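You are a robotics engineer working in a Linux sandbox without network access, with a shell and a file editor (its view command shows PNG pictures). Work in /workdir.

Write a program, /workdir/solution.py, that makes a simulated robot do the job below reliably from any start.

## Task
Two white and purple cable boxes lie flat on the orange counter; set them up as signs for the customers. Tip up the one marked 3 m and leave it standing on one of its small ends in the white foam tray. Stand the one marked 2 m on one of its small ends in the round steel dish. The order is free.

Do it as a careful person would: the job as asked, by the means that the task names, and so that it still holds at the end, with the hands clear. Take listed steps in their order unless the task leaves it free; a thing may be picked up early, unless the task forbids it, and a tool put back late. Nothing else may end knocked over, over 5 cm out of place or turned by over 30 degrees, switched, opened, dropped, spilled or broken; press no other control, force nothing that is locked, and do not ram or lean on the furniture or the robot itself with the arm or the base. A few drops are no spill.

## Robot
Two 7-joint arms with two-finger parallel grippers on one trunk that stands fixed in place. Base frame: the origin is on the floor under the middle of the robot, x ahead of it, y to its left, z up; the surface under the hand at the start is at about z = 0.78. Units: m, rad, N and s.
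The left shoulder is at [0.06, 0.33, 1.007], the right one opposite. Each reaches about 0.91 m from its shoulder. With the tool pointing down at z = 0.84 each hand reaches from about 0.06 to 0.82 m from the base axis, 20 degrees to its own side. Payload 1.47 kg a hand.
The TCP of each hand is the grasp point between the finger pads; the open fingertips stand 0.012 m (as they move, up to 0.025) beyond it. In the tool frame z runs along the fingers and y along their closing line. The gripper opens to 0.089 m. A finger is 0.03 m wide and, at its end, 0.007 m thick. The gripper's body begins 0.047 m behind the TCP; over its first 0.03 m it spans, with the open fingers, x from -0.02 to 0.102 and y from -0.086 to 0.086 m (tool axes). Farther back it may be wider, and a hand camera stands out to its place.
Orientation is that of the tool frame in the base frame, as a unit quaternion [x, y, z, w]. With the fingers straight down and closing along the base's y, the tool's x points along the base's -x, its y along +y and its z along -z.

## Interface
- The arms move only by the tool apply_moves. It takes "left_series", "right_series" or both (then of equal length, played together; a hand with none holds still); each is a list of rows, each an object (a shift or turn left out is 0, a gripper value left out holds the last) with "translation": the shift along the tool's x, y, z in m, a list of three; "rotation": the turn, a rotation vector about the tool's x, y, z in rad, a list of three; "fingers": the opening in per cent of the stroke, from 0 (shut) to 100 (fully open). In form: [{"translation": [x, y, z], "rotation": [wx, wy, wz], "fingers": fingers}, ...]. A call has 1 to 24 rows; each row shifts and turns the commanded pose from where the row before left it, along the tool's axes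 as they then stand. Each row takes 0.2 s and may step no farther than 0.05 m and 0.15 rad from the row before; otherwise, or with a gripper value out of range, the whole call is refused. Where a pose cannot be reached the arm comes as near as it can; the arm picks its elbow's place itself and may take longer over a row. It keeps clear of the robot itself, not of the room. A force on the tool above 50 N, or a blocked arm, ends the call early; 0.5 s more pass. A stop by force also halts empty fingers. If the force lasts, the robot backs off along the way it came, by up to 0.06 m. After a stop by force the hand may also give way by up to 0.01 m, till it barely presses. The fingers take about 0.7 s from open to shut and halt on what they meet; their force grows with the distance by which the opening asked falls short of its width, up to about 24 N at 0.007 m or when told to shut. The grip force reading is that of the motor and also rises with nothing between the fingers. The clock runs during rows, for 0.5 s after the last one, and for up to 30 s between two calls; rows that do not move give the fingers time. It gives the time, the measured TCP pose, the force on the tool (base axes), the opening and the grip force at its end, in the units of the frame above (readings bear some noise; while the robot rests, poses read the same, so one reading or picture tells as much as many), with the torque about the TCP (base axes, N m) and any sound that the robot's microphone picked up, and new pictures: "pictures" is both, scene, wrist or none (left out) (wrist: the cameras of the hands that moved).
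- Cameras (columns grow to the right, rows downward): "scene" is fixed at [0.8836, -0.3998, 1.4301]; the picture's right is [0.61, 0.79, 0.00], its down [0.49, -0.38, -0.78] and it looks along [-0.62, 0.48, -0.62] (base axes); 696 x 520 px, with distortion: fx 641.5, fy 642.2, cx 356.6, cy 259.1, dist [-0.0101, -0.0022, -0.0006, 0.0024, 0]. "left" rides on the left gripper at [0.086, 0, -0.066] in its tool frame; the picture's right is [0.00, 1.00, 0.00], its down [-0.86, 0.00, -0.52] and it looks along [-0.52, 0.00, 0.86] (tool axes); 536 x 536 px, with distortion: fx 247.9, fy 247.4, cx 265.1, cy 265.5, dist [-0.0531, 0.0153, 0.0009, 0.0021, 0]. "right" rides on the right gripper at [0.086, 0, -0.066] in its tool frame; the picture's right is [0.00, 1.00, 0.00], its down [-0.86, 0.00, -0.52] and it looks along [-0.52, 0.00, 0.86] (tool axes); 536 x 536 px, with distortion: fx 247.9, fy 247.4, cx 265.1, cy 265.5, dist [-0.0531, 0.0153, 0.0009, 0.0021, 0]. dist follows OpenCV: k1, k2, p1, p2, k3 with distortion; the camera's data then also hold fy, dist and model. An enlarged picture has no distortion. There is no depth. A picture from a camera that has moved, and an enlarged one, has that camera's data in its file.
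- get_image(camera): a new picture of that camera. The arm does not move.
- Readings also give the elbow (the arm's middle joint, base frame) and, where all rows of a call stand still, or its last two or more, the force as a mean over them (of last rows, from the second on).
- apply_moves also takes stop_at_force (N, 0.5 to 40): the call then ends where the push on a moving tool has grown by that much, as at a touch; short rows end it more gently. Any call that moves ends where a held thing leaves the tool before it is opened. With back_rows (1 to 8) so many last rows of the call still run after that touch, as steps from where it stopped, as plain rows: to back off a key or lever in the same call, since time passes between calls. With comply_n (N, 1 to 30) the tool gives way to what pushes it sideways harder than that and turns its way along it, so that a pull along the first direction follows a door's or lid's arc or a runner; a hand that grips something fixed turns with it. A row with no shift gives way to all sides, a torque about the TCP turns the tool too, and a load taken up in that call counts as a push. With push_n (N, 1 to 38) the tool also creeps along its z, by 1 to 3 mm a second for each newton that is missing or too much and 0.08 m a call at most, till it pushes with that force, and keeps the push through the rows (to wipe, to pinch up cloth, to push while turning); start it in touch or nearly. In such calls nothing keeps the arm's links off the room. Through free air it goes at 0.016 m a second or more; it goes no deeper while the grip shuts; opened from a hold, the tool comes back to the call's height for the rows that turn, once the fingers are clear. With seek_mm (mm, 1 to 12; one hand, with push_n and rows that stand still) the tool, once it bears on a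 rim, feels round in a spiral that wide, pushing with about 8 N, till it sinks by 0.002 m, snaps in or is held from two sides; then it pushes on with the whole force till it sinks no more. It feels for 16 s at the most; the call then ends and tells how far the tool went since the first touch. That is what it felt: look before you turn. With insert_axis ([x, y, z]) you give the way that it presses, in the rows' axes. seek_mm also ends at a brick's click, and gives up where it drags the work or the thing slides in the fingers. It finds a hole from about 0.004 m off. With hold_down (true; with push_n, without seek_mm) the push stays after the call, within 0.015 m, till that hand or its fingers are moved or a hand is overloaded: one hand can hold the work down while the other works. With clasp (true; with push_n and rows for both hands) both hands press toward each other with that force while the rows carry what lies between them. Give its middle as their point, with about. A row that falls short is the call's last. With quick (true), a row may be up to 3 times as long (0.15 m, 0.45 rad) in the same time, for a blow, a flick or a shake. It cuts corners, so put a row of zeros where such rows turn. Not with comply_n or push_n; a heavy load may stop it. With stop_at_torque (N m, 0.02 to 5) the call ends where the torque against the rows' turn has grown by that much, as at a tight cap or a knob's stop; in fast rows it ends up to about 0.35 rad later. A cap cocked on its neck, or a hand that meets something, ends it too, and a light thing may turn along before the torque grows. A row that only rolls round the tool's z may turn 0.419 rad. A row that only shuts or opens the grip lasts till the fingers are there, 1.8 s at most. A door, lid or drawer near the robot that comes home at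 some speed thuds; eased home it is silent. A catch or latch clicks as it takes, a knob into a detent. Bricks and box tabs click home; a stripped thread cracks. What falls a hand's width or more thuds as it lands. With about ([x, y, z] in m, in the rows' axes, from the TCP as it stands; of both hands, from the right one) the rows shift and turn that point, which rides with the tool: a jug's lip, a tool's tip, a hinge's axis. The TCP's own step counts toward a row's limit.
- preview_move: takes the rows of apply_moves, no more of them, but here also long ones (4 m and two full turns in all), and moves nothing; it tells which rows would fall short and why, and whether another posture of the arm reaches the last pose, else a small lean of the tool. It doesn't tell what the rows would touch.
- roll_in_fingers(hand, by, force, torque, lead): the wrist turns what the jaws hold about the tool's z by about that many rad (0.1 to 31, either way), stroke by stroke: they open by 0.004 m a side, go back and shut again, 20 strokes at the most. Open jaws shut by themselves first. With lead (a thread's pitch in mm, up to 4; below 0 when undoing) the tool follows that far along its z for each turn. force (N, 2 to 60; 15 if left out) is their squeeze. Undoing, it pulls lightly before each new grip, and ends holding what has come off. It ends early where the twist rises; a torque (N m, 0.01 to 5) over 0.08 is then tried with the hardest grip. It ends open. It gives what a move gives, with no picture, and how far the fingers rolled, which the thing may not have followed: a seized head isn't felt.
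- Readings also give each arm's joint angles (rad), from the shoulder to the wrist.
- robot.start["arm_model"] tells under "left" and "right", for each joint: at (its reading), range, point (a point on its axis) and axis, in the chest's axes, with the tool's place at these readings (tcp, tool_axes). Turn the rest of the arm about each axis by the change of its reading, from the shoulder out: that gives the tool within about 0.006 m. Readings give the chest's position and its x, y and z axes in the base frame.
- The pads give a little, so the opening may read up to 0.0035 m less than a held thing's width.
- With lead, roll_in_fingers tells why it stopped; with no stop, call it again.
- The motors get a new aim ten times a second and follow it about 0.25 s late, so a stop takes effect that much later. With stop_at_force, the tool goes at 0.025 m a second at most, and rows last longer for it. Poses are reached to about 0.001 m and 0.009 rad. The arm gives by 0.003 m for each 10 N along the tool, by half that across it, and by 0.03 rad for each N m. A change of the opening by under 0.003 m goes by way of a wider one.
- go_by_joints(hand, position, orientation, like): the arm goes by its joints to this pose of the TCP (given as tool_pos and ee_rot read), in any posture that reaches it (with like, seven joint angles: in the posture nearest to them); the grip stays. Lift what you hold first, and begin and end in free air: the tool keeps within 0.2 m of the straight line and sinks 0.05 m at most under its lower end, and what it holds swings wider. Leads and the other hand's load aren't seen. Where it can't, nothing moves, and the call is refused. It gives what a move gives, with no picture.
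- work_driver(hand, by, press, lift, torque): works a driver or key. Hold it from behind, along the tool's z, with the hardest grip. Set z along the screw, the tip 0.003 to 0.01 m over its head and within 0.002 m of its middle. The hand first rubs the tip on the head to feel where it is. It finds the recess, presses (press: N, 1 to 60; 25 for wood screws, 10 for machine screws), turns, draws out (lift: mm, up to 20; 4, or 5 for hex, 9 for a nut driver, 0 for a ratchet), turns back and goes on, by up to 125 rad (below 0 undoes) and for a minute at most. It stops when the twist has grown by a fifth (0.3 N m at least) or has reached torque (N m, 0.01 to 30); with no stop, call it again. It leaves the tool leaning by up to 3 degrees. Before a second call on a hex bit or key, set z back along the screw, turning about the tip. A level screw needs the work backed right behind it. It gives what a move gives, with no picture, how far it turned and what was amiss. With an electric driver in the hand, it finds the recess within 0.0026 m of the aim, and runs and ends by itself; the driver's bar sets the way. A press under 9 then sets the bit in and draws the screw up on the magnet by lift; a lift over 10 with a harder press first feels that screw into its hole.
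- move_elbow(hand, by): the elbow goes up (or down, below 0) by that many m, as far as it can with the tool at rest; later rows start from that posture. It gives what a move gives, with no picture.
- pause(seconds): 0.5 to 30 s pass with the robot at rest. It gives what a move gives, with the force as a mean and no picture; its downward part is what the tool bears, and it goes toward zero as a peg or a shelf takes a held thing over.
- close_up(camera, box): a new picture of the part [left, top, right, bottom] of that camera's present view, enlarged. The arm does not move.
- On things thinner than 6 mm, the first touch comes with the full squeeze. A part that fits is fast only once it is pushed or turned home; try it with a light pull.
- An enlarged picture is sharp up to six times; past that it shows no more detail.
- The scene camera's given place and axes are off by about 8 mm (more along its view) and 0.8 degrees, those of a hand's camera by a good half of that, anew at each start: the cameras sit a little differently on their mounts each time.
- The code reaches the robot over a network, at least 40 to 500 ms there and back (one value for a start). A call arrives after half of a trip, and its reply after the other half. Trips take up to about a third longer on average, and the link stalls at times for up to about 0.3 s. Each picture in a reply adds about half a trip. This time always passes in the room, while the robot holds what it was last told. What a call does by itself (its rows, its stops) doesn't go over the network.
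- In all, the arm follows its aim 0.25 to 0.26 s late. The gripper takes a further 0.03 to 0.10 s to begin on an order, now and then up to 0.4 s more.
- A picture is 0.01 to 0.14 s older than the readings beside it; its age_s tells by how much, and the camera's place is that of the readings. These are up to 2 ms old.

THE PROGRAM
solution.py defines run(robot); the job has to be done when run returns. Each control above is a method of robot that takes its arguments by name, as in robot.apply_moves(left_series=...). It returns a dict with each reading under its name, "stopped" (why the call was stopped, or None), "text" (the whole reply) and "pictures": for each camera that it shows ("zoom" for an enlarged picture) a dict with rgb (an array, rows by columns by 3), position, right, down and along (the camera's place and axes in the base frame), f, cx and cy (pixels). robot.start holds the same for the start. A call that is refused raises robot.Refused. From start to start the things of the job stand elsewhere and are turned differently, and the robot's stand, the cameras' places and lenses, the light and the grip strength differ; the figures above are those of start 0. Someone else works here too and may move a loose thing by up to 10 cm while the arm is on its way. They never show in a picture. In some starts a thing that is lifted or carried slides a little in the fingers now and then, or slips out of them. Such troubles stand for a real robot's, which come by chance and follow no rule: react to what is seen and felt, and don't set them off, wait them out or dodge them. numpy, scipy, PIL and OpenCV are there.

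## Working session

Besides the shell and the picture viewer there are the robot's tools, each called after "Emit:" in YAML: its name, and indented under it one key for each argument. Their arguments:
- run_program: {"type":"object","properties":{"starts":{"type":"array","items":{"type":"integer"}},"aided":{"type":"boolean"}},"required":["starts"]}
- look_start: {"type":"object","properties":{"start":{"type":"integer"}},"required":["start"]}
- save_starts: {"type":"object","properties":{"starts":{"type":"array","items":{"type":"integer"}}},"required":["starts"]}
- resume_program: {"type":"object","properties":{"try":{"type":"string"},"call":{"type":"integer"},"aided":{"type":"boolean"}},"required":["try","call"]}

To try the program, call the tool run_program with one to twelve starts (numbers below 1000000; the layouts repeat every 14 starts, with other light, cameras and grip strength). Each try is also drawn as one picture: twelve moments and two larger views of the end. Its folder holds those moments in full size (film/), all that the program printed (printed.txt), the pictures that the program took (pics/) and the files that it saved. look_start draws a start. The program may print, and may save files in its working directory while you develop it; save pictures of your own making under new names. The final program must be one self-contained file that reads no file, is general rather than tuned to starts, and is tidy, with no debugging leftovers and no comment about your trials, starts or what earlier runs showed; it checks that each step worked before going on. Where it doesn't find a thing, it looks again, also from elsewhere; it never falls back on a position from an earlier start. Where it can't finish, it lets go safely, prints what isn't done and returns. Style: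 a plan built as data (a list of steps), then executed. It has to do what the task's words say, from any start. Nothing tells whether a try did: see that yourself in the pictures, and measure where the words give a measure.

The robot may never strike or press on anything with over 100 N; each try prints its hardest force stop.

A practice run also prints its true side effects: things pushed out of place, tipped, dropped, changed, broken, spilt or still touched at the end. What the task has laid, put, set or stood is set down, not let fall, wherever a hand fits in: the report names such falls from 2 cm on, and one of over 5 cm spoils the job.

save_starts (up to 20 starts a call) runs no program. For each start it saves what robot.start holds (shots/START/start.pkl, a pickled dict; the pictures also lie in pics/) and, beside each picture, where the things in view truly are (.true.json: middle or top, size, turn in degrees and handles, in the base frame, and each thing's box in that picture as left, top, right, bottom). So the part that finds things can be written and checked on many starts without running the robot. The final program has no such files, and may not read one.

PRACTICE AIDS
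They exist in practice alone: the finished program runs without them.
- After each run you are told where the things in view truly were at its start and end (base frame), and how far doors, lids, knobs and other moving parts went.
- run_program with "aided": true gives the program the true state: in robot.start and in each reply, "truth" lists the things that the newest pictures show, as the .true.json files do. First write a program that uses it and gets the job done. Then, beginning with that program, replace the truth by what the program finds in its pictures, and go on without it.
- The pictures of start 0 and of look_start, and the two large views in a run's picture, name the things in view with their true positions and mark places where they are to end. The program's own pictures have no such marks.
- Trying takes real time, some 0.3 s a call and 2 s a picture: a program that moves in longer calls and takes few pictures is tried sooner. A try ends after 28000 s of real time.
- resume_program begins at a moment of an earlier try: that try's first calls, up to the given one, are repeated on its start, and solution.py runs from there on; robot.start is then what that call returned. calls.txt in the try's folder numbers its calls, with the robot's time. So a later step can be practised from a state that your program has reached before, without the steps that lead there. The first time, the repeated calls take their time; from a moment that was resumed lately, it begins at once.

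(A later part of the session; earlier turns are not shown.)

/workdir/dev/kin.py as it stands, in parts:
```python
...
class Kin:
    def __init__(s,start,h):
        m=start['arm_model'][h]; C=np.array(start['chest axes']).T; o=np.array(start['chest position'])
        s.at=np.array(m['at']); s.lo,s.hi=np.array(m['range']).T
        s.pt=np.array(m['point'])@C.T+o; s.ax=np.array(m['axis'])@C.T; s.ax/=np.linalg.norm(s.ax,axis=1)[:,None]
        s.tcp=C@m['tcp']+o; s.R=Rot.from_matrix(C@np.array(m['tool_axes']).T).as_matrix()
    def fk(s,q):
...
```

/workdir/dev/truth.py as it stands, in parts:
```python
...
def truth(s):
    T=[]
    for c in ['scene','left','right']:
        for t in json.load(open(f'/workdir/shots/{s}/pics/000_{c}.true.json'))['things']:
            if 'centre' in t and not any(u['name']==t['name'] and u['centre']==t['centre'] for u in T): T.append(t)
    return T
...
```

View /workdir/dev/g.png

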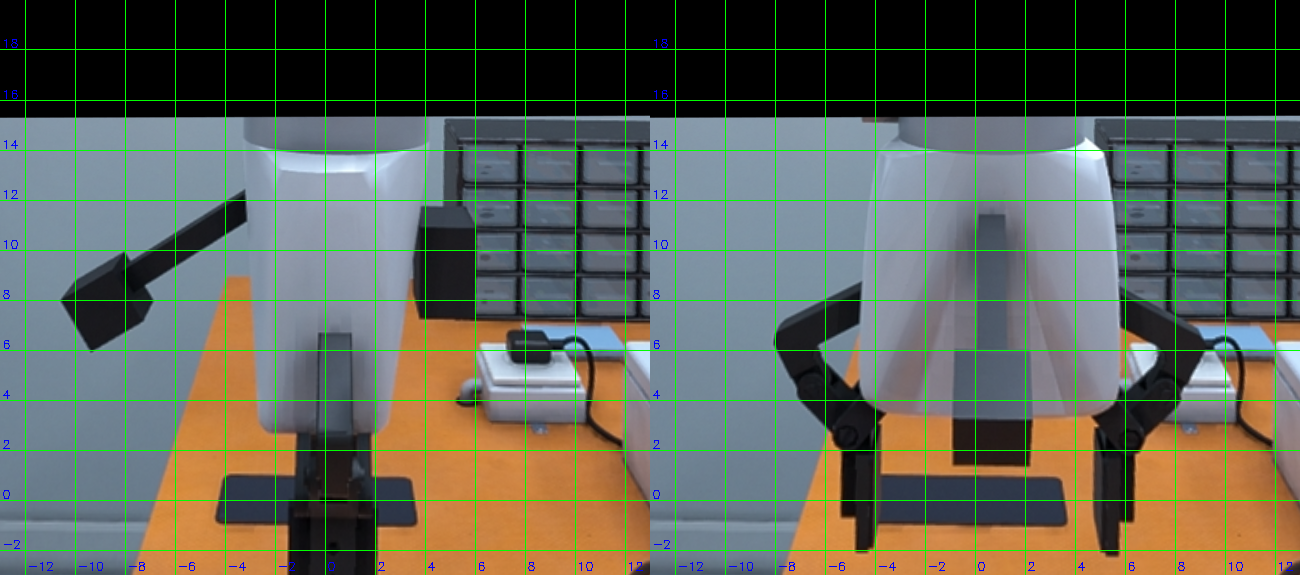

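```bash
cd /workdir; cat > dev/motion.py <<'E'
import itertools
import numpy as np, cv2
from scipy.spatial.transform import Rotation

UP = np.array([0.0, 0.0, 1.0])
COUNTER = 0.78
BOX = np.array([0.07, 0.14, 0.03])
HANDS = ("left", "right")
SIDE = {"left": 1.0, "right": -1.0}


def turn(vector):
    vector = np.asarray(vector, float)
    return Rotation.from_rotvec(vector.reshape(-1, 3)).as_matrix().reshape(vector.shape[:-1] + (3, 3))


def turn_of(matrix):
    return Rotation.from_matrix(matrix.reshape(-1, 3, 3)).as_rotvec().reshape(matrix.shape[:-2] + (3,))


def frame(axes=np.eye(3), origin=(0, 0, 0)):
    axes, origin = np.asarray(axes, float), np.asarray(origin, float)
    pose = np.zeros(np.broadcast_shapes(axes.shape[:-2], origin.shape[:-1]) + (4, 4))
    pose[..., :3, :3], pose[..., :3, 3], pose[..., 3, 3] = axes, origin, 1
    return pose


inv = np.linalg.inv


def carry(pose, points):
    return points @ np.swapaxes(pose[..., :3, :3], -1, -2) + pose[..., None, :3, 3]


def shifted(pose, shift):
    return frame(origin=shift) @ pose


def backed(pose, distance):
    return pose @ frame(origin=(0, 0, -distance))


def tool_pose(origin, yaw, tilt):
    return frame(turn(yaw * UP) @ np.diag([-1.0, 1, -1]) @ turn([0, tilt, 0]), origin)


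def between(a, b, step=0.04, angle=0.13):
    swing, shift = turn_of(a[:3, :3].T @ b[:3, :3]), b[:3, 3] - a[:3, 3]
    count = int(np.ceil(max(np.linalg.norm(shift) / step, np.linalg.norm(swing) / angle, 1)))
    share = np.arange(1, count + 1)[:, None] / count
    return list(frame(a[:3, :3] @ turn(share * swing), a[:3, 3] + share * shift))


def block(low, high, pitch=0.012):
    ticks = [np.linspace(a, b, int(np.ceil((b - a) / pitch)) + 1) for a, b in zip(low, high)]
    points = np.stack(np.meshgrid(*ticks), -1).reshape(-1, 3)
    return points[(np.isclose(points, low) | np.isclose(points, high)).any(1)]


FINGERS = np.vstack([block((-0.015, 0.044, -0.005), (0.015, 0.052, 0.014)),
                     block((-0.015, 0.044, -0.035), (0.015, 0.058, -0.005))])
KNUCKLE = block((-0.012, 0.05, -0.085), (0.012, 0.086, -0.04), 0.02)
HAND_SHAPE = np.vstack([FINGERS, FINGERS * (1, -1, 1), KNUCKLE, KNUCKLE * (1, -1, 1),
                        block((-0.023, -0.052, -0.08), (0.023, 0.052, -0.047), 0.022),
                        block((-0.038, -0.05, -0.26), (0.038, 0.05, -0.09), 0.03),
                        block((-0.058, -0.018, -0.118), (-0.03, 0.018, -0.078), 0.02),
                        block((0.07, -0.016, -0.1), (0.106, 0.016, -0.06), 0.02)])
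BOX_SHAPE = block(-BOX / 2, BOX / 2, 0.018)


class Arm:
    def __init__(self, start, hand):
        model = start["arm_model"][hand]
        axes, chest = np.array(start["chest axes"]).T, np.array(start["chest position"])
        self.rest = np.array(model["at"])
        self.low, self.high = np.array(model["range"]).T
        self.points = np.array(model["point"]) @ axes.T + chest
        self.axes = np.array(model["axis"]) @ axes.T
        self.axes /= np.linalg.norm(self.axes, axis=1, keepdims=True)
        self.tool = frame(turn(turn_of(axes @ np.array(model["tool_axes"]).T)), axes @ model["tcp"] + chest)
        self.side = SIDE[hand]

    def forward(self, joints):
        rotation, shift = np.tile(np.eye(3), (len(joints), 1, 1)), np.zeros((len(joints), 3))
        axes, points = [], []
        for axis, point, angle in zip(self.axes, self.points, (joints - self.rest).T):
            axes.append(rotation @ axis)
            points.append(rotation @ point + shift)
            rotation = rotation @ turn(angle[:, None] * axis)
            shift = points[-1] - rotation @ point
        pose, axes, points = frame(rotation, shift) @ self.tool, np.stack(axes, 1), np.stack(points, 1)
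        jacobian = np.concatenate([np.cross(axes, pose[:, None, :3, 3] - points), axes], 2).swapaxes(1, 2)
        return pose, jacobian, points

    def step(self, joints, goals, damping=1e-5):
        pose, jacobian, points = self.forward(joints)
        miss = np.hstack([goals[..., :3, 3] - pose[:, :3, 3],
                          turn_of(goals[..., :3, :3] @ pose[:, :3, :3].swapaxes(1, 2))])
        normal = jacobian @ jacobian.swapaxes(1, 2) + damping * np.eye(6)
        change = (jacobian.swapaxes(1, 2) @ np.linalg.solve(normal, miss[..., None]))[..., 0]
        change /= np.maximum(1, np.abs(change).max(1, keepdims=True) / 0.5)
        return joints + change, np.linalg.norm(miss * [1, 1, 1, 0.2, 0.2, 0.2], axis=1), points

    def strain(self, joints, points):
        """0 for an easy posture, over 1 for one at a joint's end or against the robot's body."""
        margin = np.minimum(joints - self.low, self.high - joints).min(1)
        links = np.concatenate([points[:, [3, 4, 6]], (points[:, [3]] + points[:, [4]]) / 2], 1)
        mast = np.linalg.norm(links[..., :2], axis=2).min(1)
        column = np.linalg.norm(points[:, [4, 6], :2] - self.points[0, :2], axis=2).min(1)
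        return np.max([(0.45 - margin) / 0.35, (0.24 - mast) / 0.1, (0.25 - column) / 0.09,
                       (1.2 - points[:, 3, 2]) / 0.14, (0.9 - joints[:, 3]) / 0.45, 0 * margin], axis=0)

    def postures(self, goal, count=6):
        rng = np.random.default_rng(0)
        joints = rng.uniform([-1.2, -0.9, -1.2, 1.2, -0.8, 0.3, -3], [1.6, 0.9, 1.2, 2.4, 0.8, 2, 3], (60, 7))
        for _ in range(30):
            joints, miss, points = self.step(joints, goal, 1e-3)
            joints[:, ::2] = (joints[:, ::2] + np.pi) % (2 * np.pi) - np.pi
        strain = self.strain(joints, points) + 10 * (miss > 1e-3)
        chosen = []
        for index in np.argsort(strain + 0.02 * np.abs(joints[:, [0, 2, 4]]).sum(1)):
            if strain[index] < 1 and all(np.linalg.norm(joints[index] - other) > 0.7 for other in chosen):
                chosen.append(joints[index])
        return chosen[:count]

    def follow(self, joints, paths):
        """Worst strain and the joints' travel for each posture along its path."""
        worst, travel = np.zeros(len(joints)), np.zeros(len(joints))
        for goals in paths.swapaxes(0, 1):
            before = joints
            for _ in range(3):
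                joints, miss, points = self.step(joints, goals)
            jump = np.abs(joints - before).max(1)
            worst = np.max([worst, self.strain(joints, points), 2.0 * (miss > 0.002), (jump - 0.3) / 0.3], axis=0)
            travel += jump
        return worst, travel


class Relief:
    ORIGIN, CELL, SHAPE = np.array([0.1, -0.7]), 0.004, (210, 350)

    def __init__(self, heights):
        self.heights = heights
        self.grown = {}

    @classmethod
    def cells(cls):
        return np.stack(np.meshgrid(*map(np.arange, cls.SHAPE), indexing="ij"), -1) * cls.CELL + cls.ORIGIN

    def lack(self, points, margin):
        """How far the points have to rise to be clear by the margin, sideways."""
        if margin not in self.grown:
            size = 2 * int(round(margin / self.CELL)) + 1
            self.grown[margin] = cv2.dilate(self.heights, cv2.getStructuringElement(cv2.MORPH_ELLIPSE, (size, size)))
        index = np.clip(np.rint((points[..., :2] - self.ORIGIN) / self.CELL).astype(int), 0, np.array(self.SHAPE) - 1)
        return (self.grown[margin][index[..., 0], index[..., 1]] - points[..., 2]).max(-1)


def grasp_in_box(end, side, lean, along=0.03):
    """Tool pose in the box's frame: `end` will be the top, the hand is on the `side` face."""
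    z = -(np.sin(lean) * end + np.cos(lean) * side)
    x = np.sin(lean) * side - np.cos(lean) * end
    depth = np.abs(side) @ BOX / 2 - 0.005
    return frame(np.column_stack([x, np.cross(z, x), z]), along * end + depth * side)


def uprighting(pose, end):
    axis = pose[:3, :3] @ end
    pivot = np.cross(axis, UP)
    return pivot / max(np.linalg.norm(pivot), 1e-9) * np.arccos(np.clip(axis[2], -1, 1))


def carry_paths(box, grasp, end, spins, foot, relief, hover):
    """Tool poses (spins x steps) from the lift to the hover over the foot point."""
    share = np.linspace(0, 1, 29)
    tip = turn(share[:, None] * uprighting(box, end)) @ box[:3, :3]
    axes = turn(spins[:, None, None] * share[:, None] * UP) @ tip
    goal = foot + (BOX[1] / 2 + hover) * UP
    boxes = frame(axes, box[:3, 3] + share[:, None] * (goal - box[:3, 3]))
    boxes[..., 2, 3] = 0
    shape = np.vstack([BOX_SHAPE, carry(grasp, HAND_SHAPE)])
    height = relief.lack(carry(boxes, shape), 0.02) + 0.018
    height[:, -1] = np.maximum(height[:, -1], goal[2])
    height[:, 0] = np.maximum(height[:, 0], box[2, 3] + 0.03)
    apart = np.maximum(np.abs(share[:, None] - share) * 28 - 1, 0)
    boxes[..., 2, 3] = (height[:, None, :] - 0.012 * apart).max(2)
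    return boxes @ grasp


def plan_transfer(arms, box, foot, relief, hover, fit, verbose=False):
    spins = np.radians(np.arange(-345, 346, 15))
    options = []
    side = np.array([0, 0, np.sign(box[2, 2])])
    for sign, lean in itertools.product((1, -1), np.radians((42, 34, 26))):
        end = np.array([0, sign, 0.0])
        grasp = grasp_in_box(end, side, lean)
        pick = box @ grasp
        approach = np.array([backed(pick, d) for d in (0.11, 0.08, 0.05, 0.025, 0)])
        paths = carry_paths(box, grasp, end, spins, foot, relief, hover)
        stood = paths[:, -1] @ inv(grasp)
        stood[:, :3, 3] = foot + BOX[1] / 2 * UP
        place = stood @ grasp
        leave = np.stack([backed(place, d) for d in (0, 0.03, 0.06, 0.09)], 1)
        near = np.concatenate([np.broadcast_to(approach, (len(spins),) + approach.shape), leave], 1)
        points = carry(near, HAND_SHAPE).reshape(len(spins), -1, 3)
        cost = 400 * np.maximum(relief.lack(points, 0.004), 0) + 30 * np.maximum(relief.lack(points, 0.02), 0)
        cost += 30 * np.maximum((paths @ inv(grasp))[..., 2, 3].max(1) - stood[:, 2, 3] - hover, 0)
        cost += 4 * (sign < 0) + 1.5 * abs(lean - np.radians(40)) + fit(stood)
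        whole = np.concatenate([near[:, :5], paths, leave], 1)
        for hand, arm in arms.items():
            wrist = backed(place, 0.22)[:, :3, 3]
            within = np.flatnonzero(np.linalg.norm(wrist - arm.points[0], axis=1) < 0.72)
            for posture in arm.postures(approach[0]):
                options += [(hand, posture, whole[i], cost[i], grasp, end, spins[i], lean) for i in within]
    plans = []
    for hand, arm in arms.items():
        own = [o for o in options if o[0] == hand]
        if own:
            worst, travel = arm.follow(np.array([o[1] for o in own]), np.array([o[2] for o in own]))
            plans += [(o[3] + 2 * w ** 2 + 0.1 * t, w, t, o) for o, w, t in zip(own, worst, travel) if w < 1]
    plans.sort(key=lambda p: p[0])
    return plans
E
cat > dev/aid.py <<'E'
from motion import *
def truth_pose(t):
    return frame(turn(np.radians(t['yaw'])*UP),t['centre'])
def truth_relief(T,skip=None):
    C=Relief.cells(); H=np.full(Relief.SHAPE,COUNTER,'f4')
    for t in T:
        if t is skip or 'size' not in t or 'yaw' not in t: continue
        l=(C-t['centre'][:2])@turn(np.radians(t['yaw'])*UP)[:2,:2]
        s=np.array(t['size'][:2])/2
        if t.get('tilt',0)>60: s=np.array([0.035,0.015])
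        m=np.linalg.norm(l,axis=2)<s[0] if t['name'] in('pen pot','steel screw dish') else (np.abs(l)<s).all(2)
        H[m]=np.maximum(H[m],t['foot_top_z'][1])
    return Relief(H)
def tray_fit(yaw):
    def fit(stood):
        th=np.arctan2(stood[:,1,0],stood[:,0,0])-yaw
        span=0.07*np.abs(np.sin(th))+0.03*np.abs(np.cos(th))
        return 100*np.maximum(span-0.05,0)+0.3*np.abs(np.sin(2*th))
    return fit
def dish_fit(stood): return 0.3*np.abs(stood[:,0,0])
E
cat > dev/t2.py <<'E'
import sys,time,pickle; sys.path.insert(0,'/workdir/dev')
from aid import *; from truth import truth
np.set_printoptions(precision=2,suppress=True,linewidth=150)
for s in range(14):
    d=pickle.load(open(f'shots/{s}/start.pkl','rb')); T=truth(s); arms={h:Arm(d,h) for h in HANDS}
    boxes=[t for t in T if t['name']=='boxed cable']; tray=[t for t in T if 'tray' in t['name']][0]; dish=[t for t in T if 'dish' in t['name']][0]
    for b,tg,fit in ((boxes[0],tray,tray_fit(np.radians(tray['yaw']))),(boxes[1],dish,dish_fit)):
        t0=time.time()
        P=plan_transfer(arms,truth_pose(b),np.array([*tg['centre'][:2],0.784]),truth_relief(T,b),0.035,fit)
        c,w,t,o=P[0]
        print(s,tg['name'][:4],len(P),f'cost {c:.2f} geo {o[3]:.2f} strain {w:.2f} travel {t:.1f}',o[0],'end',o[5][1],'spin',round(np.degrees(o[6])),'lean',round(np.degrees(o[7])),o[1],f'{time.time()-t0:.1f}s')
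        b['centre']=[*tg['centre'][:2],0.854]; b['tilt']=90; b['foot_top_z']=[0.784,0.924]; st=o[2][-4]; b['yaw']=np.degrees(np.arctan2(st[1,1],st[0,1]))
E
python3 dev/t2.py
```

```text
0 foam 475 cost 0.87 geo 0.29 strain 0.18 travel 5.2 left end 1.0 spin -150 lean 42 [ 0.13  0.12  0.98  2.37 -1.55  0.4   1.86] 2.1s
0 stee 594 cost 0.96 geo 0.60 strain 0.12 travel 3.3 left end 1.0 spin 75 lean 34 [ 1.67 -0.31 -0.61  2.63 -1.13  0.71  1.79] 2.5s
1 foam 258 cost 0.38 geo 0.06 strain 0.00 travel 3.1 left end 1.0 spin -75 lean 42 [ 0.4   0.54 -0.09  1.65  0.87  1.16 -2.05] 1.4s
1 stee 395 cost 1.09 geo 0.61 strain 0.31 travel 2.9 left end 1.0 spin -45 lean 34 [-0.24  0.74  1.63  2.31 -1.53  1.13  1.79] 1.7s
2 foam 137 cost 1.20 geo 0.20 strain 0.49 travel 5.2 left end 1.0 spin -210 lean 34 [ 0.95  0.89  0.63  1.14 -1.06  1.49  2.01] 1.2s
2 stee 471 cost 0.82 geo 0.42 strain 0.00 travel 4.0 right end 1.0 spin 150 lean 42 [-0.3  -0.19  0.55  2.6   1.31  0.73 -2.04] 2.0s
3 foam 213 cost 0.41 geo 0.05 strain 0.04 travel 3.6 right end 1.0 spin 120 lean 42 [ 0.11 -0.26 -0.05  2.7   1.28  0.56 -1.97] 1.3s
3 stee 589 cost 0.61 geo 0.23 strain 0.06 travel 3.8 left end 1.0 spin 0 lean 42 [ 1.03 -0.29 -0.05  2.72 -1.22  0.66  2.01] 1.9s
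4 foam 405 cost 0.55 geo 0.21 strain 0.23 travel 2.3 right end 1.0 spin 60 lean 42 [-0.27  0.27 -0.03  2.01  0.53  1.43 -2.54] 1.5s
4 stee 472 cost 1.13 geo 0.74 strain 0.10 travel 3.8 left end 1.0 spin 135 lean 26 [ 0.5   0.73  0.03  1.17  0.22  1.63 -2.61] 1.8s
5 foam 306 cost 1.12 geo 0.42 strain 0.49 travel 2.1 left end 1.0 spin 30 lean 26 [ 1.07  0.72  0.38  1.24 -0.6   1.53  2.34] 1.4s
5 stee 462 cost 0.55 geo 0.23 strain 0.00 travel 3.3 left end 1.0 spin 90 lean 42 [-0.39  0.44  1.    2.15  0.65  0.46 -1.64] 2.0s
6 foam 209 cost 1.11 geo 0.46 strain 0.32 travel 4.5 left end 1.0 spin -180 lean 34 [ 0.43  0.78  1.23  1.79 -1.36  1.43  2.08] 1.0s
6 stee 517 cost 0.70 geo 0.29 strain 0.24 travel 2.9 left end 1.0 spin 15 lean 42 [ 0.03  0.08  1.1   2.38 -1.22  0.77  2.04] 2.4s
7 foam 414 cost 0.57 geo 0.33 strain 0.01 travel 2.4 right end 1.0 spin 30 lean 42 [-1.02  0.78  1.09  1.71 -0.21  1.64 -2.36] 2.0s
7 stee 499 cost 0.80 geo 0.46 strain 0.00 travel 3.4 right end 1.0 spin 120 lean 42 [-0.88  0.59  1.04  1.96  0.23  1.1  -1.98] 2.2s
8 foam 243 cost 0.70 geo 0.09 strain 0.18 travel 5.5 right end 1.0 spin 315 lean 42 [ 0.41  0.77 -0.35  1.26 -0.11  1.79  2.61] 1.4s
8 stee 582 cost 0.75 geo 0.36 strain 0.00 travel 3.9 left end 1.0 spin 165 lean 34 [ 0.02  0.7   0.47  1.36  0.13  1.55 -2.34] 2.4s
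9 foam 260 cost 0.42 geo 0.14 strain 0.16 travel 2.3 right end 1.0 spin 60 lean 42 [ 0.03  0.34  0.29  1.96  0.68  1.16 -2.19] 1.9s
9 stee 475 cost 0.53 geo 0.23 strain 0.00 travel 3.1 left end 1.0 spin 60 lean 42 [ 0.06  0.3   0.63  2.38 -0.56 -0.19  0.17] 1.8s
10 foam 169 cost 0.97 geo 0.29 strain 0.49 travel 1.9 left end 1.0 spin 45 lean 34 [ 1.1   0.95  0.12  0.89 -0.66  1.52  1.99] 1.5s
10 stee 237 cost 0.89 geo 0.42 strain 0.33 travel 2.6 right end 1.0 spin 75 lean 42 [-0.02  0.9   0.56  1.15  0.18  1.59 -2.16] 2.0s
11 foam 469 cost 0.58 geo 0.17 strain 0.15 travel 3.7 left end 1.0 spin -90 lean 42 [ 0.26  0.46  0.67  1.99  0.77  0.4  -1.57] 2.1s
11 stee 281 cost 0.99 geo 0.24 strain 0.47 travel 3.1 left end 1.0 spin 45 lean 42 [-1.33  1.04  1.81  2.84 -1.91  0.64  1.12] 2.0s
12 foam 424 cost 0.83 geo 0.44 strain 0.09 travel 3.8 left end 1.0 spin 195 lean 26 [ 0.04  0.27  1.17  2.19 -0.93  0.7   1.41] 1.5s
12 stee 705 cost 1.05 geo 0.75 strain 0.08 travel 2.9 left end 1.0 spin 45 lean 26 [ 1.76 -0.25 -0.7   2.51 -0.84  0.78  1.66] 2.2s
13 foam 464 cost 0.56 geo 0.14 strain 0.25 travel 3.0 right end 1.0 spin -30 lean 42 [ 1.18 -0.38 -0.21  2.75 -0.88  1.16  2.33] 1.7s
13 stee 499 cost 0.88 geo 0.42 strain 0.23 travel 3.6 left end 1.0 spin -60 lean 42 [-0.14 -0.38  0.27  2.78  1.17  0.87 -2.11] 2.0s
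```

```bash
cd /workdir; cat > dev/rec.py <<'E'
import pickle,numpy as np
class Rec:
    """Wraps the robot, logs every reply and reports what moved."""
    def __init__(s,robot,quiet=False):
        s._r=robot; s.start=robot.start; s.Refused=robot.Refused; s.log=[('start',{},robot.start)]; s.tag=''; s.quiet=quiet
    def __getattr__(s,name):
        f=getattr(s._r,name)
        def call(**k):
            r=f(**k); s.log.append((s.tag+':'+name,{a:b for a,b in k.items()},r)); return r
        return call
    def save(s): pickle.dump(s.log,open('log.pkl','wb'))
E
cat > solution.py <<'E'
import sys; sys.path.insert(0,'/workdir/dev')
from aid import *; from rec import Rec
np.set_printoptions(precision=3,suppress=True,linewidth=170)
CAM=np.array([0.086,0,-0.066])
class Bot:
    def __init__(s,r): s.r=r; s.last=r.start; s.arms={h:Arm(r.start,h) for h in HANDS}; s.seen={}
    def pose(s,h): return frame(Rotation.from_quat(s.last[h+'_ee_rot']).as_matrix(),s.last[h+'_tool_pos'])
    def note(s,h,tag):
        L=s.last
        extra={k:v for k,v in L.items() if k not in ('t','text','pictures','truth','stopped','chest position','chest axes') and not k.startswith(('left_','right_')) and 'joints allow' not in k}
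        ch=[]
        for t in L['truth']:
            if t['name'] in('boxed cable','steel screw dish','foam screen tray','pen pot','phone'):
                key=(t['name'],tuple(t['centre']),t.get('yaw'),t.get('tilt'))
                if key not in s.seen:
                    s.seen[key]=1; loc=carry(inv(s.pose(h)),np.array([t['centre']]))[0]*1000
                    ch.append(f"{t['name'][:5]} {t['centre']} y{t.get('yaw')} t{t.get('tilt')} loc{np.round(loc) if np.linalg.norm(loc)<150 else ''}")
        print(f"{L['t']:.0f}",h[0],tag,(L['stopped'] or '')[:90],'gap',L[h+'_finger_gap'],extra or '',ch or '')
    def follow(s,h,poses,tag,pictures='none',**k):
        s.r.tag=tag; rows=[]; at=s.pose(h)
        for g in poses:
            for p in between(at,g,k.get('step',0.04)):
                d=inv(at)@p; rows.append({'translation':d[:3,3].tolist(),'rotation':turn_of(d[:3,:3]).tolist()}); at=p
        k.pop('step',None)
        while rows:
            part,rows=rows[:24],rows[24:]
            s.last=s.r.apply_moves(**{h+'_series':part},pictures='none' if rows else pictures,**k)
            if s.last['stopped']: break
        s.note(h,tag+f" {np.linalg.norm(s.pose(h)[:3,3]-poses[-1][:3,3])*1000:.0f}")
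        return not s.last['stopped']
    def jump(s,h,T,like=None,tag='jump'):
        s.r.tag=tag
        if like is None: like=s.arms[h].postures(T)[0]
        s.last=s.r.go_by_joints(hand=h,position=T[:3,3].tolist(),orientation=Rotation.from_matrix(T[:3,:3]).as_quat().tolist(),like=list(map(float,like)))
        s.note(h,tag+f" {np.abs(np.array(s.last[h+'_joint angles'])-like).max():.2f}")
    def look(s,h,tag,pictures='wrist'):
        s.r.tag=tag; s.last=s.r.apply_moves(**{h+'_series':[{}]},pictures=pictures)
    def grip(s,h,v,tag):
        s.r.tag=tag; s.last=s.r.apply_moves(**{h+'_series':[{'fingers':v}]}); s.note(h,tag)
    def things(s,name): return [t for t in s.last['truth'] if t['name']==name]
def park(h): return tool_pose((0.3,SIDE[h]*0.55,1.12),SIDE[h]*np.pi/2,0)
def go(robot):
    b=Bot(robot); b.note('left','start')
    b.jump('left',park('left'),tag='park')
    for h in ('right','left'):
        for (x,y,th) in ((0.42,0.08,0.3),(0.48,0.2,np.pi/2),(0.58,0.0,np.pi)):
            T=tool_pose((0,0,0),SIDE[h]*th,0.3); T[:3,3]=np.array([x,SIDE[h]*y,1.1])-T[:3,:3]@CAM
            b.jump(h,T,tag='survey'); b.look(h,'survey')
        b.jump(h,park(h),tag='park')
    b.look('left','scene','both')
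    boxes=b.things('boxed cable')
    for box,name,floor in ((boxes[0],'foam screen tray',0.784),(boxes[1],'steel screw dish',0.783)):
        for attempt in range(3):
            b.look('left','scene','scene')
            box=min(b.things('boxed cable'),key=lambda t:np.linalg.norm(np.array(t['centre'])-box['centre']))
            tg=b.things(name)[0]
            if box['tilt']>3: print('tilted',box); return
            fit=tray_fit(np.radians(tg['yaw'])) if 'tray' in name else dish_fit
            P=plan_transfer(b.arms,truth_pose(box),np.array([*tg['centre'][:2],floor]),truth_relief(b.last['truth'],box),0.035,fit)
            c,w,t,(h,posture,path,_,grasp,end,spin,lean)=P[0]
            print('plan',h,round(c,2),round(w,2),np.degrees(spin),np.degrees(lean))
            high=path[0].copy(); high[2,3]=1.0
            b.jump(h,high,posture,'high'); b.look(h,'high')
            b.follow(h,path[:3],'pre','wrist')
            now=min(b.things('boxed cable'),key=lambda t:np.linalg.norm(np.array(t['centre'])-box['centre']))
            if np.linalg.norm(np.array(now['centre'])-box['centre'])>0.003:
                print('MOVED'); b.follow(h,[high],'up'); b.jump(h,park(h),tag='park'); continue
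            b.follow(h,path[3:5],'down',stop_at_force=8)
            b.grip(h,0,'shut'); b.look(h,'shut','both')
            ok=b.follow(h,path[5:6],'lift',step=0.02)
            for k in range(6,34,7):
                if ok: ok=b.follow(h,path[k:k+7],'carry')
            b.look(h,'hover','both'); b.note(h,'hover')
            if not ok or b.last[h+'_finger_gap']<0.06:
                print('LOST',b.last['text'][-400:]); b.grip(h,100,'open'); T=b.pose(h); T[2,3]=1.0; b.follow(h,[T],'up'); b.jump(h,park(h),tag='park'); continue
            now=b.things(name)[0]; d=np.array(now['centre'])-tg['centre']
            if np.linalg.norm(d)>0.002:
                print('TARGET MOVED',d); path=shifted(path,d); b.follow(h,path[33:34],'hover','wrist')
            b.follow(h,[shifted(path[34],[0,0,0.01])],'near','wrist',stop_at_force=3)
            b.follow(h,[shifted(path[34],[0,0,-0.01])],'touch','wrist',stop_at_force=3,step=0.002)
            b.grip(h,88,'open'); b.grip(h,100,'open')
            b.follow(h,path[35:],'leave','both',step=0.02)
            T=b.pose(h); T[2,3]=1.0; b.follow(h,[T],'up'); b.jump(h,park(h),tag='park')
            break
def run(robot):
    r=Rec(robot)
    try: go(r)
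    finally: r.save()
E
```

```text
(no output)
```

Emit:
run_program:
  starts: [0,1,2]
  aided: true

```text
start 0: the program ran to its end; ended at 111 s after 56 calls; force stops 0; side effects: none; picture: runs/004_start0/film.png
truly, at the start (base frame, m): boxed cable middle [0.392, -0.186, 0.795], turned 55.0 degrees; foam screen tray middle [0.61, 0.1, 0.787], turned 84.0 degrees; boxed cable middle [0.408, -0.003, 0.795], turned 82.0 degrees; steel screw dish middle [0.436, 0.185, 0.792], turned 76.0 degrees; pen pot middle [0.6, 0.28, 0.829], turned 90.0 degrees; phone middle [0.615, -0.115, 0.784], turned 162.0 degrees; opening pick middle [0.698, 0.21, 0.78], turned 110.0 degrees; alcohol bottle cap middle [0.79, 0.214, 0.898], turned -110.0 degrees; opening pick middle [0.707, 0.169, 0.78], turned -120.0 degrees; boxed screen guard middle [0.582, -0.395, 0.795], turned -173.0 degrees; phone middle [0.575, -0.4, 0.784], turned 176.0 degrees
truly, at the end (base frame, m): boxed cable middle [0.613, 0.099, 0.854], turned -95.0 degrees; foam screen tray middle [0.61, 0.1, 0.787], turned 84.0 degrees; boxed cable middle [0.436, 0.186, 0.858], turned 127.0 degrees; steel screw dish middle [0.436, 0.185, 0.792], turned 76.0 degrees; new phone screen middle [0.39, 0.55, 0.781], turned 90.0 degrees; felt polishing block middle [0.58, -0.545, 0.795], turned 105.0 degrees
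truly, parts that move: tweezers spring leg turns from 0 (shut) to 3 (open) degrees: -0 at the start, -0 to -0 on the way, -0 at the end; glue remover rod turns from 0 (shut) to 360 (open) degrees: 0 at the start, 0 to 0 on the way, 0 at the end
0888  
49 l shut  gap 0.07  ['boxed [0.393, -0.186, 0.795] y55.0 t0 loc[15. -0. 30.]']
51 l lift 1  gap 0.07  ['boxed [0.393, -0.186, 0.823] y55.0 t0 loc[15. -0. 29.]']
53 l carry 1  gap 0.07  ['boxed [0.446, -0.115, 0.84] y18.0 t22 loc[15. -0. 29.]']
55 l carry 1  gap 0.07  ['boxed [0.502, -0.043, 0.889] y-20.0 t46 loc[15. -0. 29.]']
57 l carry 1  gap 0.07  ['boxed [0.556, 0.028, 0.884] y-58.0 t67 loc[15. -0. 29.]']
59 l carry 1  gap 0.07  ['boxed [0.612, 0.1, 0.887] y-95.0 t91 loc[15.  0. 30.]']
60 l hover  gap 0.07  ['boxed [0.612, 0.1, 0.888] y-95.0 t91 loc[15. -0. 29.]']
62 l near 0  gap 0.07  ['boxed [0.611, 0.1, 0.863] y-95.0 t90 loc[15.  0. 29.]']
64 l touch 11 stopped in row 7 (left hand): the force on the tool changed by as much as was asked; the c gap 0.07 {'stopped in row 7 (left hand)': "the force on the tool changed by as much as was asked; the commanded pose now lies on the row's line, as far along as the tool got"} ['boxed [0.612, 0.099, 0.854] y-95.0 t90 loc[15. -1. 29.]']
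65 l open  gap 0.0782  ['boxed [0.613, 0.099, 0.854] y-95.0 t90 loc[15. -0. 30.]']
66 l open  gap 0.0889  
68 l leave 0  gap 0.0889  
69 l up 1  gap 0.0889  
72 l park 0.03  gap 0.0889  
plan left 0.92 0.12 45.0 34.0
80 l high 0.28  gap 0.0889  
82 l pre 2  gap 0.0889  
85 l down 1  gap 0.0889  
87 l shut  gap 0.0698  ['boxed [0.408, -0.004, 0.796] y82.0 t0 loc[19.  0. 24.]']
89 l lift 1  gap 0.0698  ['boxed [0.408, -0.003, 0.824] y82.0 t0 loc[19.  0. 25.]']
91 l carry 1  gap 0.0698  ['boxed [0.416, 0.044, 0.842] y93.0 t23 loc[19.  0. 25.]']
93 l carry 1  gap 0.0698  ['boxed [0.421, 0.09, 0.886] y104.0 t45 loc[19.  0. 24.]']
95 l carry 0  gap 0.0698  ['boxed [0.429, 0.138, 0.894] y115.0 t68 loc[20. -0. 25.]']
97 l carry 1  gap 0.0698  ['boxed [0.436, 0.186, 0.895] y127.0 t90 loc[19. -0. 25.]']
98 l hover  gap 0.0698  
100 l near 1  gap 0.0698  ['boxed [0.436, 0.185, 0.863] y127.0 t90 loc[19.  0. 25.]']
102 l touch 15 stopped in row 5 (left hand): the force on the tool changed by as much as was asked; the c gap 0.0698 {'stopped in row 5 (left hand)': "the force on the tool changed by as much as was asked; the commanded pose now lies on the row's line, as far along as the tool got"} ['boxed [0.436, 0.186, 0.858] y127.0 t90 loc[19. -0. 25.]']
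103 l open  gap 0.078  ['boxed [0.436, 0.186, 0.858] y127.0 t91 loc[20. -1. 24.]']
104 l open  gap 0.0889  
106 l leave 1  gap 0.0889  ['pen p [0.638, 0.296, 0.829] y82.0 t0 loc']
107 l up 1  gap 0.0889  
111 l park 0.03  gap 0.0889

start 1: the program ran to its end; ended at 121 s after 62 calls; force stops 0; side effects: none; picture: runs/004_start1/film.png
truly, at the start (base frame, m): boxed cable middle [0.532, -0.089, 0.795], turned -20.0 degrees; foam screen tray middle [0.66, 0.15, 0.787], turned 84.0 degrees; boxed cable middle [0.373, -0.161, 0.795], turned 65.0 degrees; steel screw dish middle [0.462, 0.382, 0.792], turned 175.0 degrees; pen pot middle [0.65, 0.33, 0.829], turned 90.0 degrees; opening pick middle [0.748, 0.26, 0.78], turned 110.0 degrees; new phone screen middle [0.44, 0.6, 0.781], turned 90.0 degrees; opening pick middle [0.757, 0.219, 0.78], turned -120.0 degrees; alcohol bottle cap middle [0.84, 0.264, 0.898], turned -110.0 degrees; phone middle [0.665, -0.065, 0.784], turned 162.0 degrees; alcohol bottle middle [0.84, 0.264, 0.841], turned -110.0 degrees; UV lamp start button middle [0.742, 0.595, 0.888], slid to -0.0 (shut 0.0, open 0.002)
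truly, at the end (base frame, m): boxed cable middle [0.661, 0.15, 0.854], turned -94.0 degrees; foam screen tray middle [0.66, 0.15, 0.787], turned 84.0 degrees; boxed cable middle [0.462, 0.382, 0.859], turned 20.0 degrees; steel screw dish middle [0.462, 0.382, 0.792], turned 175.0 degrees; new phone screen middle [0.44, 0.6, 0.781], turned 90.0 degrees
truly, parts that move: UV lamp start button slides from 0 (shut) to 2 (open) mm: -0 at the start, -0 to -0 on the way, -0 at the end; tweezers spring leg turns from 0 (shut) to 3 (open) degrees: -0 at the start, -0 to -0 on the way, -0 at the end; glue remover rod turns from 0 (shut) to 360 (open) degrees: 0 at the start, 0 to 0 on the way, 0 at the end; glue remover power button slides from 0 (shut) to 2 (open) mm: -0 at the start, -0 to -0 on the way, -0 at the end
5 -75.0 42.0
50 l high 0.23  gap 0.089  
53 l pre 1  gap 0.089  
56 l down 0  gap 0.089  
58 l shut  gap 0.0697  ['boxed [0.544, -0.019, 0.795] y-19.0 t0 loc[16. -0. 28.]']
60 l lift 1  gap 0.0697  ['boxed [0.544, -0.019, 0.824] y-19.0 t1 loc[16.  0. 28.]']
62 l carry 1  gap 0.0697  ['boxed [0.572, 0.024, 0.843] y-37.0 t23 loc[17.  0. 28.]']
64 l carry 2  gap 0.0697  ['boxed [0.602, 0.066, 0.858] y-57.0 t45 loc[15.  0. 28.]']
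66 l carry 1  gap 0.0697  ['boxed [0.632, 0.108, 0.883] y-75.0 t68 loc[15. -1. 28.]']
69 l carry 1  gap 0.0697  ['boxed [0.66, 0.15, 0.89] y-94.0 t90 loc[16.  0. 28.]']
70 l hover  gap 0.0697  ['boxed [0.66, 0.149, 0.889] y-94.0 t90 loc[16. -0. 28.]']
71 l near 0  gap 0.0697  ['boxed [0.661, 0.15, 0.864] y-94.0 t90 loc[15. -0. 28.]']
74 l touch 11 stopped in row 8 (left hand): the force on the tool changed by as much as was asked; the c gap 0.0697 {'stopped in row 8 (left hand)': "the force on the tool changed by as much as was asked; the commanded pose now lies on the row's line, as far along as the tool got"} ['boxed [0.66, 0.15, 0.854] y-94.0 t90 loc[16. -0. 28.]']
75 l open  gap 0.0781  ['boxed [0.661, 0.15, 0.854] y-94.0 t90 loc[15. -0. 29.]']
76 l open  gap 0.0888  
78 l leave 1  gap 0.0888  
80 l up 1  gap 0.0888  
82 l park 0.03  gap 0.0888  
plan left 1.12 0.31 -45.0 34.0
90 l high 0.29  gap 0.0888  
93 l pre 1  gap 0.0888  
96 l down 1  gap 0.0888  
97 l shut  gap 0.0704  ['boxed [0.373, -0.162, 0.795] y65.0 t0 loc[20.  0. 25.]']
100 l lift 1  gap 0.0704  ['boxed [0.373, -0.161, 0.825] y65.0 t0 loc[20. -0. 25.]']
102 l carry 2  gap 0.0704  ['boxed [0.397, -0.025, 0.843] y54.0 t23 loc[20. -0. 25.]']
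104 l carry 1  gap 0.0704  ['boxed [0.419, 0.11, 0.86] y42.0 t45 loc[19. -0. 25.]']
106 l carry 1  gap 0.0704  ['boxed [0.44, 0.246, 0.871] y31.0 t68 loc[20. -1. 25.]']
108 l carry 1  gap 0.0704  ['boxed [0.462, 0.382, 0.894] y20.0 t90 loc[19.  0. 25.]']
109 l hover  gap 0.0704  
111 l near 1  gap 0.0704  ['boxed [0.462, 0.382, 0.862] y20.0 t90 loc[20. -0. 25.]']
113 l touch 16 stopped in row 4 (left hand): the force on the tool changed by as much as was asked; the c gap 0.0704 {'stopped in row 4 (left hand)': "the force on the tool changed by as much as was asked; the commanded pose now lies on the row's line, as far along as the tool got"} ['boxed [0.462, 0.382, 0.859] y20.0 t90 loc[20.  0. 25.]']
114 l open  gap 0.0784  
115 l open  gap 0.0883  
117 l leave 0  gap 0.0883  
118 l up 1  gap 0.0883  
121 l park 0.02  gap 0.0883

start 2: the program ran to its end; ended at 181 s after 82 calls; force stops 0; side effects: none; picture: runs/004_start2/film.png
truly, at the start (base frame, m): boxed cable middle [0.439, -0.236, 0.795], turned 110.0 degrees; foam screen tray middle [0.679, 0.131, 0.787], turned -96.0 degrees; boxed cable middle [0.474, -0.044, 0.795], turned 162.0 degrees; steel screw dish middle [0.449, 0.266, 0.792], turned 53.0 degrees; phone middle [0.665, -0.065, 0.784], turned 162.0 degrees; boxed screen guard middle [0.632, -0.345, 0.795], turned -173.0 degrees; phone middle [0.625, -0.35, 0.784], turned 176.0 degrees; stretched pink rubber band middle [0.74, -0.28, 0.787]; pink rubber band middle [0.777, -0.187, 0.781]; rubber-banded phone middle [0.756, -0.286, 0.787], turned -21.0 degrees; stretched green rubber band middle [0.752, -0.298, 0.788]; stretched green rubber band middle [0.772, -0.246, 0.787]; green rubber band middle [0.784, -0.176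, 0.784]; pen pot middle [0.65, 0.33, 0.829], turned 90.0 degrees; orange rubber band middle [0.787, -0.145, 0.781]; stretched pink rubber band middle [0.732, -0.349, 0.789]
truly, at the end (base frame, m): boxed cable middle [0.692, 0.132, 0.854], turned -89.0 degrees; foam screen tray middle [0.679, 0.131, 0.787], turned -96.0 degrees; boxed cable middle [0.388, 0.213, 0.811], turned -49.0 degrees; steel screw dish middle [0.45, 0.267, 0.792], turned 54.0 degrees; new phone screen middle [0.44, 0.6, 0.781], turned 90.0 degrees
truly, parts that move: tweezers spring leg turns from 0 (shut) to 3 (open) degrees: -0 at the start, -0 to -0 on the way, -0 at the end
 [0.632, 0.05, 0.878] y-44.0 t74 loc[13. -0. 33.]']
127 l carry 2  gap 0.0702  ['boxed [0.687, 0.133, 0.886] y-89.0 t95 loc[12.  1. 34.]']
128 l hover  gap 0.0702  
130 l near 1  gap 0.0702  ['boxed [0.685, 0.132, 0.862] y-89.0 t96 loc[13. -0. 34.]']
132 l touch 14 stopped in row 6 (left hand): the force on the tool changed by as much as was asked; the c gap 0.0702 {'stopped in row 6 (left hand)': "the force on the tool changed by as much as was asked; the commanded pose now lies on the row's line, as far along as the tool got"} ['boxed [0.685, 0.132, 0.855] y-89.0 t96 loc[14.  1. 34.]']
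133 l open  gap 0.0781  ['boxed [0.69, 0.132, 0.854] y-89.0 t92 loc[11.  0. 38.]']
135 l open  gap 0.0888  ['boxed [0.692, 0.132, 0.854] y-89.0 t90 loc[10.  0. 39.]']
137 l leave 1  gap 0.0888  
138 l up 3  gap 0.0888  
141 l park 0.03  gap 0.0888  
plan right 0.85 0.0 150.0 42.0
147 r high 0.31  gap 0.0889  
150 r pre 3  gap 0.0889  
153 r down 3  gap 0.0889  
155 r shut  gap 0.0701  ['boxed [0.475, -0.044, 0.795] y162.0 t0 loc[13.  0. 29.]']
158 r lift 1  gap 0.0701  ['boxed [0.473, -0.043, 0.823] y162.0 t1 loc[14. -1. 29.]']
160 r carry 1  gap 0.0701  ['boxed [0.468, 0.032, 0.839] y-161.0 t23 loc[14. -0. 29.]']
162 r carry 4  gap 0.0701  ['boxed [0.461, 0.107, 0.86] y-123.0 t45 loc[13.  1. 28.]']
164 r carry 3  gap 0.0701  ['boxed [0.463, 0.191, 0.89] y-86.0 t71 loc[13. -0. 34.]']
167 r carry 2  gap 0.0701  ['boxed [0.455, 0.271, 0.886] y-48.0 t93 loc[15.  0. 37.]']
168 r hover  gap 0.0701  ['boxed [0.455, 0.271, 0.885] y-48.0 t93 loc[15.  0. 37.]']
170 r near 17 stopped in row 1 (right hand): the force on the tool changed by as much as was asked; the  gap 0.0701 {'stopped in row 1 (right hand)': "the force on the tool changed by as much as was asked; the commanded pose now lies on the row's line, as far along as the tool got"} ['boxed [0.455, 0.272, 0.874] y-48.0 t93 loc[15. -0. 37.]', 'steel [0.45, 0.267, 0.792] y53.0 t0 loc[81. -1. 87.]']
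172 r touch 37 stopped in row 3 (right hand): the force on the tool changed by as much as was asked; the  gap 0.0701 {'stopped in row 3 (right hand)': "the force on the tool changed by as much as was asked; the commanded pose now lies on the row's line, as far along as the tool got"} 
173 r open  gap 0.0777  ['boxed [0.388, 0.213, 0.811] y-49.0 t167 loc[121.   1.  12.]', 'steel [0.45, 0.267, 0.792] y54.0 t0 loc[80. -1. 86.]']
174 r open  gap 0.0889  
176 r leave 2  gap 0.0889  
178 r up 2  gap 0.0889  
181 r park 0.03  gap 0.0889
```

```bash
cd /workdir; grep -v -e survey -e park runs/004_start2/printed.txt | sed 's/{.stopped in row[^}]*}//; s/the force on the tool changed by as much as was asked//' | cut -c1-330 | head -42; grep -n -B3 -A1 MOVED runs/004_start1/printed.txt | cut -c1-200; grep -n -e 'pen p' runs/004_start0/printed.txt | cut -c1-120
```

```text
0 l start  gap 0.0886 {'arm_model': {'left': {'at': [1.07006, -0.46321, -0.40125, 2.08253, -0.17593, 1.49138, -2.4199], 'range': [[-3.05433, 3.05433], [-2.02458, 2.05949], [-3.05433, 3.05433], [-0.05236, 3.15905], [-3.05433, 3.05433], [-1.65806, 3.10669], [-3.05433, 3.05433]], 'point': [[0.06, 0.33, 0.0], [0.06, 0.33, 0.0], [-0.
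plan left 1.19 0.49 -210.00000000000003 34.0
47 l high 0.21  gap 0.0886  
50 l pre 2  gap 0.0886  
53 l down 3  gap 0.0886  
55 l shut  gap 0.07  ['boxed [0.439, -0.235, 0.795] y110.0 t0 loc[21.  0. 25.]']
57 l lift 1  gap 0.07  ['boxed [0.441, -0.237, 0.824] y110.0 t2 loc[20.  1. 26.]']
59 l carry 90 stopped in row 7 (left hand): the held thing left the tool; the commanded pose is now the  gap 0.0001  ['boxed [0.455, -0.236, 0.795] y103.0 t0 loc[ 1. 34. 49.]']
60 l hover  gap 0.0001  ['boxed [0.456, -0.236, 0.795] y103.0 t0 loc[ 1. 33. 49.]']
LOST t_mean force: [-0.29, 0.21, -0.23]
right_ft_torque: [-0.01, 0.0, 0.0]
right_finger_gap: 0.0889
right_grip_force: 0.0
right_joint angles: [-0.351, -0.518, -0.276, 2.063, -0.134, 1.583, -2.162]
right_elbow: [-0.0406, -0.3079, 1.2862]
left joints allow a turn about the tool's z of: [4.712, -1.396]
chest position: [0.0001, 0.0001, 1.0069]
chest axes: [[1.0, 0.0, 0.0], [0.0, 1.0, 0.0], [0.0, 0.0, 1.0]]
62 l open  gap 0.089  ['boxed [0.457, -0.239, 0.795] y105.0 t0 loc[ 2. 36. 50.]']
64 l up 4  gap 0.089  
plan left 1.12 0.45 -195.0 34.0
77 l high 0.18  gap 0.089  
80 l pre 0  gap 0.089  
83 l down 1  gap 0.089  
85 l shut  gap 0.0702  ['boxed [0.458, -0.239, 0.795] y106.0 t0 loc[20. -0. 26.]']
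87 l lift 2  gap 0.0704  ['boxed [0.455, -0.239, 0.809] y105.0 t12 loc[11.  1. 38.]']
89 l carry 89 stopped in row 6 (left hand): the held thing left the tool; the commanded pose is now the  gap 0.0001  ['boxed [0.473, -0.196, 0.795] y92.0 t0 loc[  2. -12.  50.]']
90 l hover  gap 0.0001  
LOST mean force: [0.11, -0.1, -0.02]
right_ft_torque: [0.02, -0.03, -0.01]
right_finger_gap: 0.0889
right_grip_force: 0.1
right_joint angles: [-0.349, -0.518, -0.276, 2.063, -0.134, 1.583, -2.162]
right_elbow: [-0.0406, -0.3079, 1.2862]
left joints allow a turn about the tool's z of: [4.712, -2.443]
chest position: [0.0001, 0.0001, 1.0069]
chest axes: [[1.0, 0.0, 0.0], [0.0, 1.0, 0.0], [0.0, 0.0, 1.0]]
92 l open  gap 0.0889  ['boxed [0.473, -0.194, 0.795] y91.0 t0 loc[  3. -16.  51.]']
94 l up 4  gap 0.0889  
plan left 0.83 0.33 -180.0 42.0
107 l high 0.20  gap 0.0889  
110 l pre 4  gap 0.0889  
11-plan left 0.38 0.0 -75.0 42.0
12-38 l high 0.18  gap 0.089  
13-41 l pre 1  gap 0.089  ['boxed [0.542, -0.026, 0.795] y-19.0 t0 loc[-31.  11.  35.]']
14:MOVED
15-43 l up 1  gap 0.089  ['boxed [0.544, -0.018, 0.795] y-19.0 t0 loc']
1:0 l start  gap 0.0888 {'arm_model': {'left': {'at': [0.65572, -0.35238, -0.25482, 2.0354, -0.08796, 1.44845, -2.71469]
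44:106 l leave 1  gap 0.0889  ['pen p [0.638, 0.296, 0.829] y82.0 t0 loc']
```

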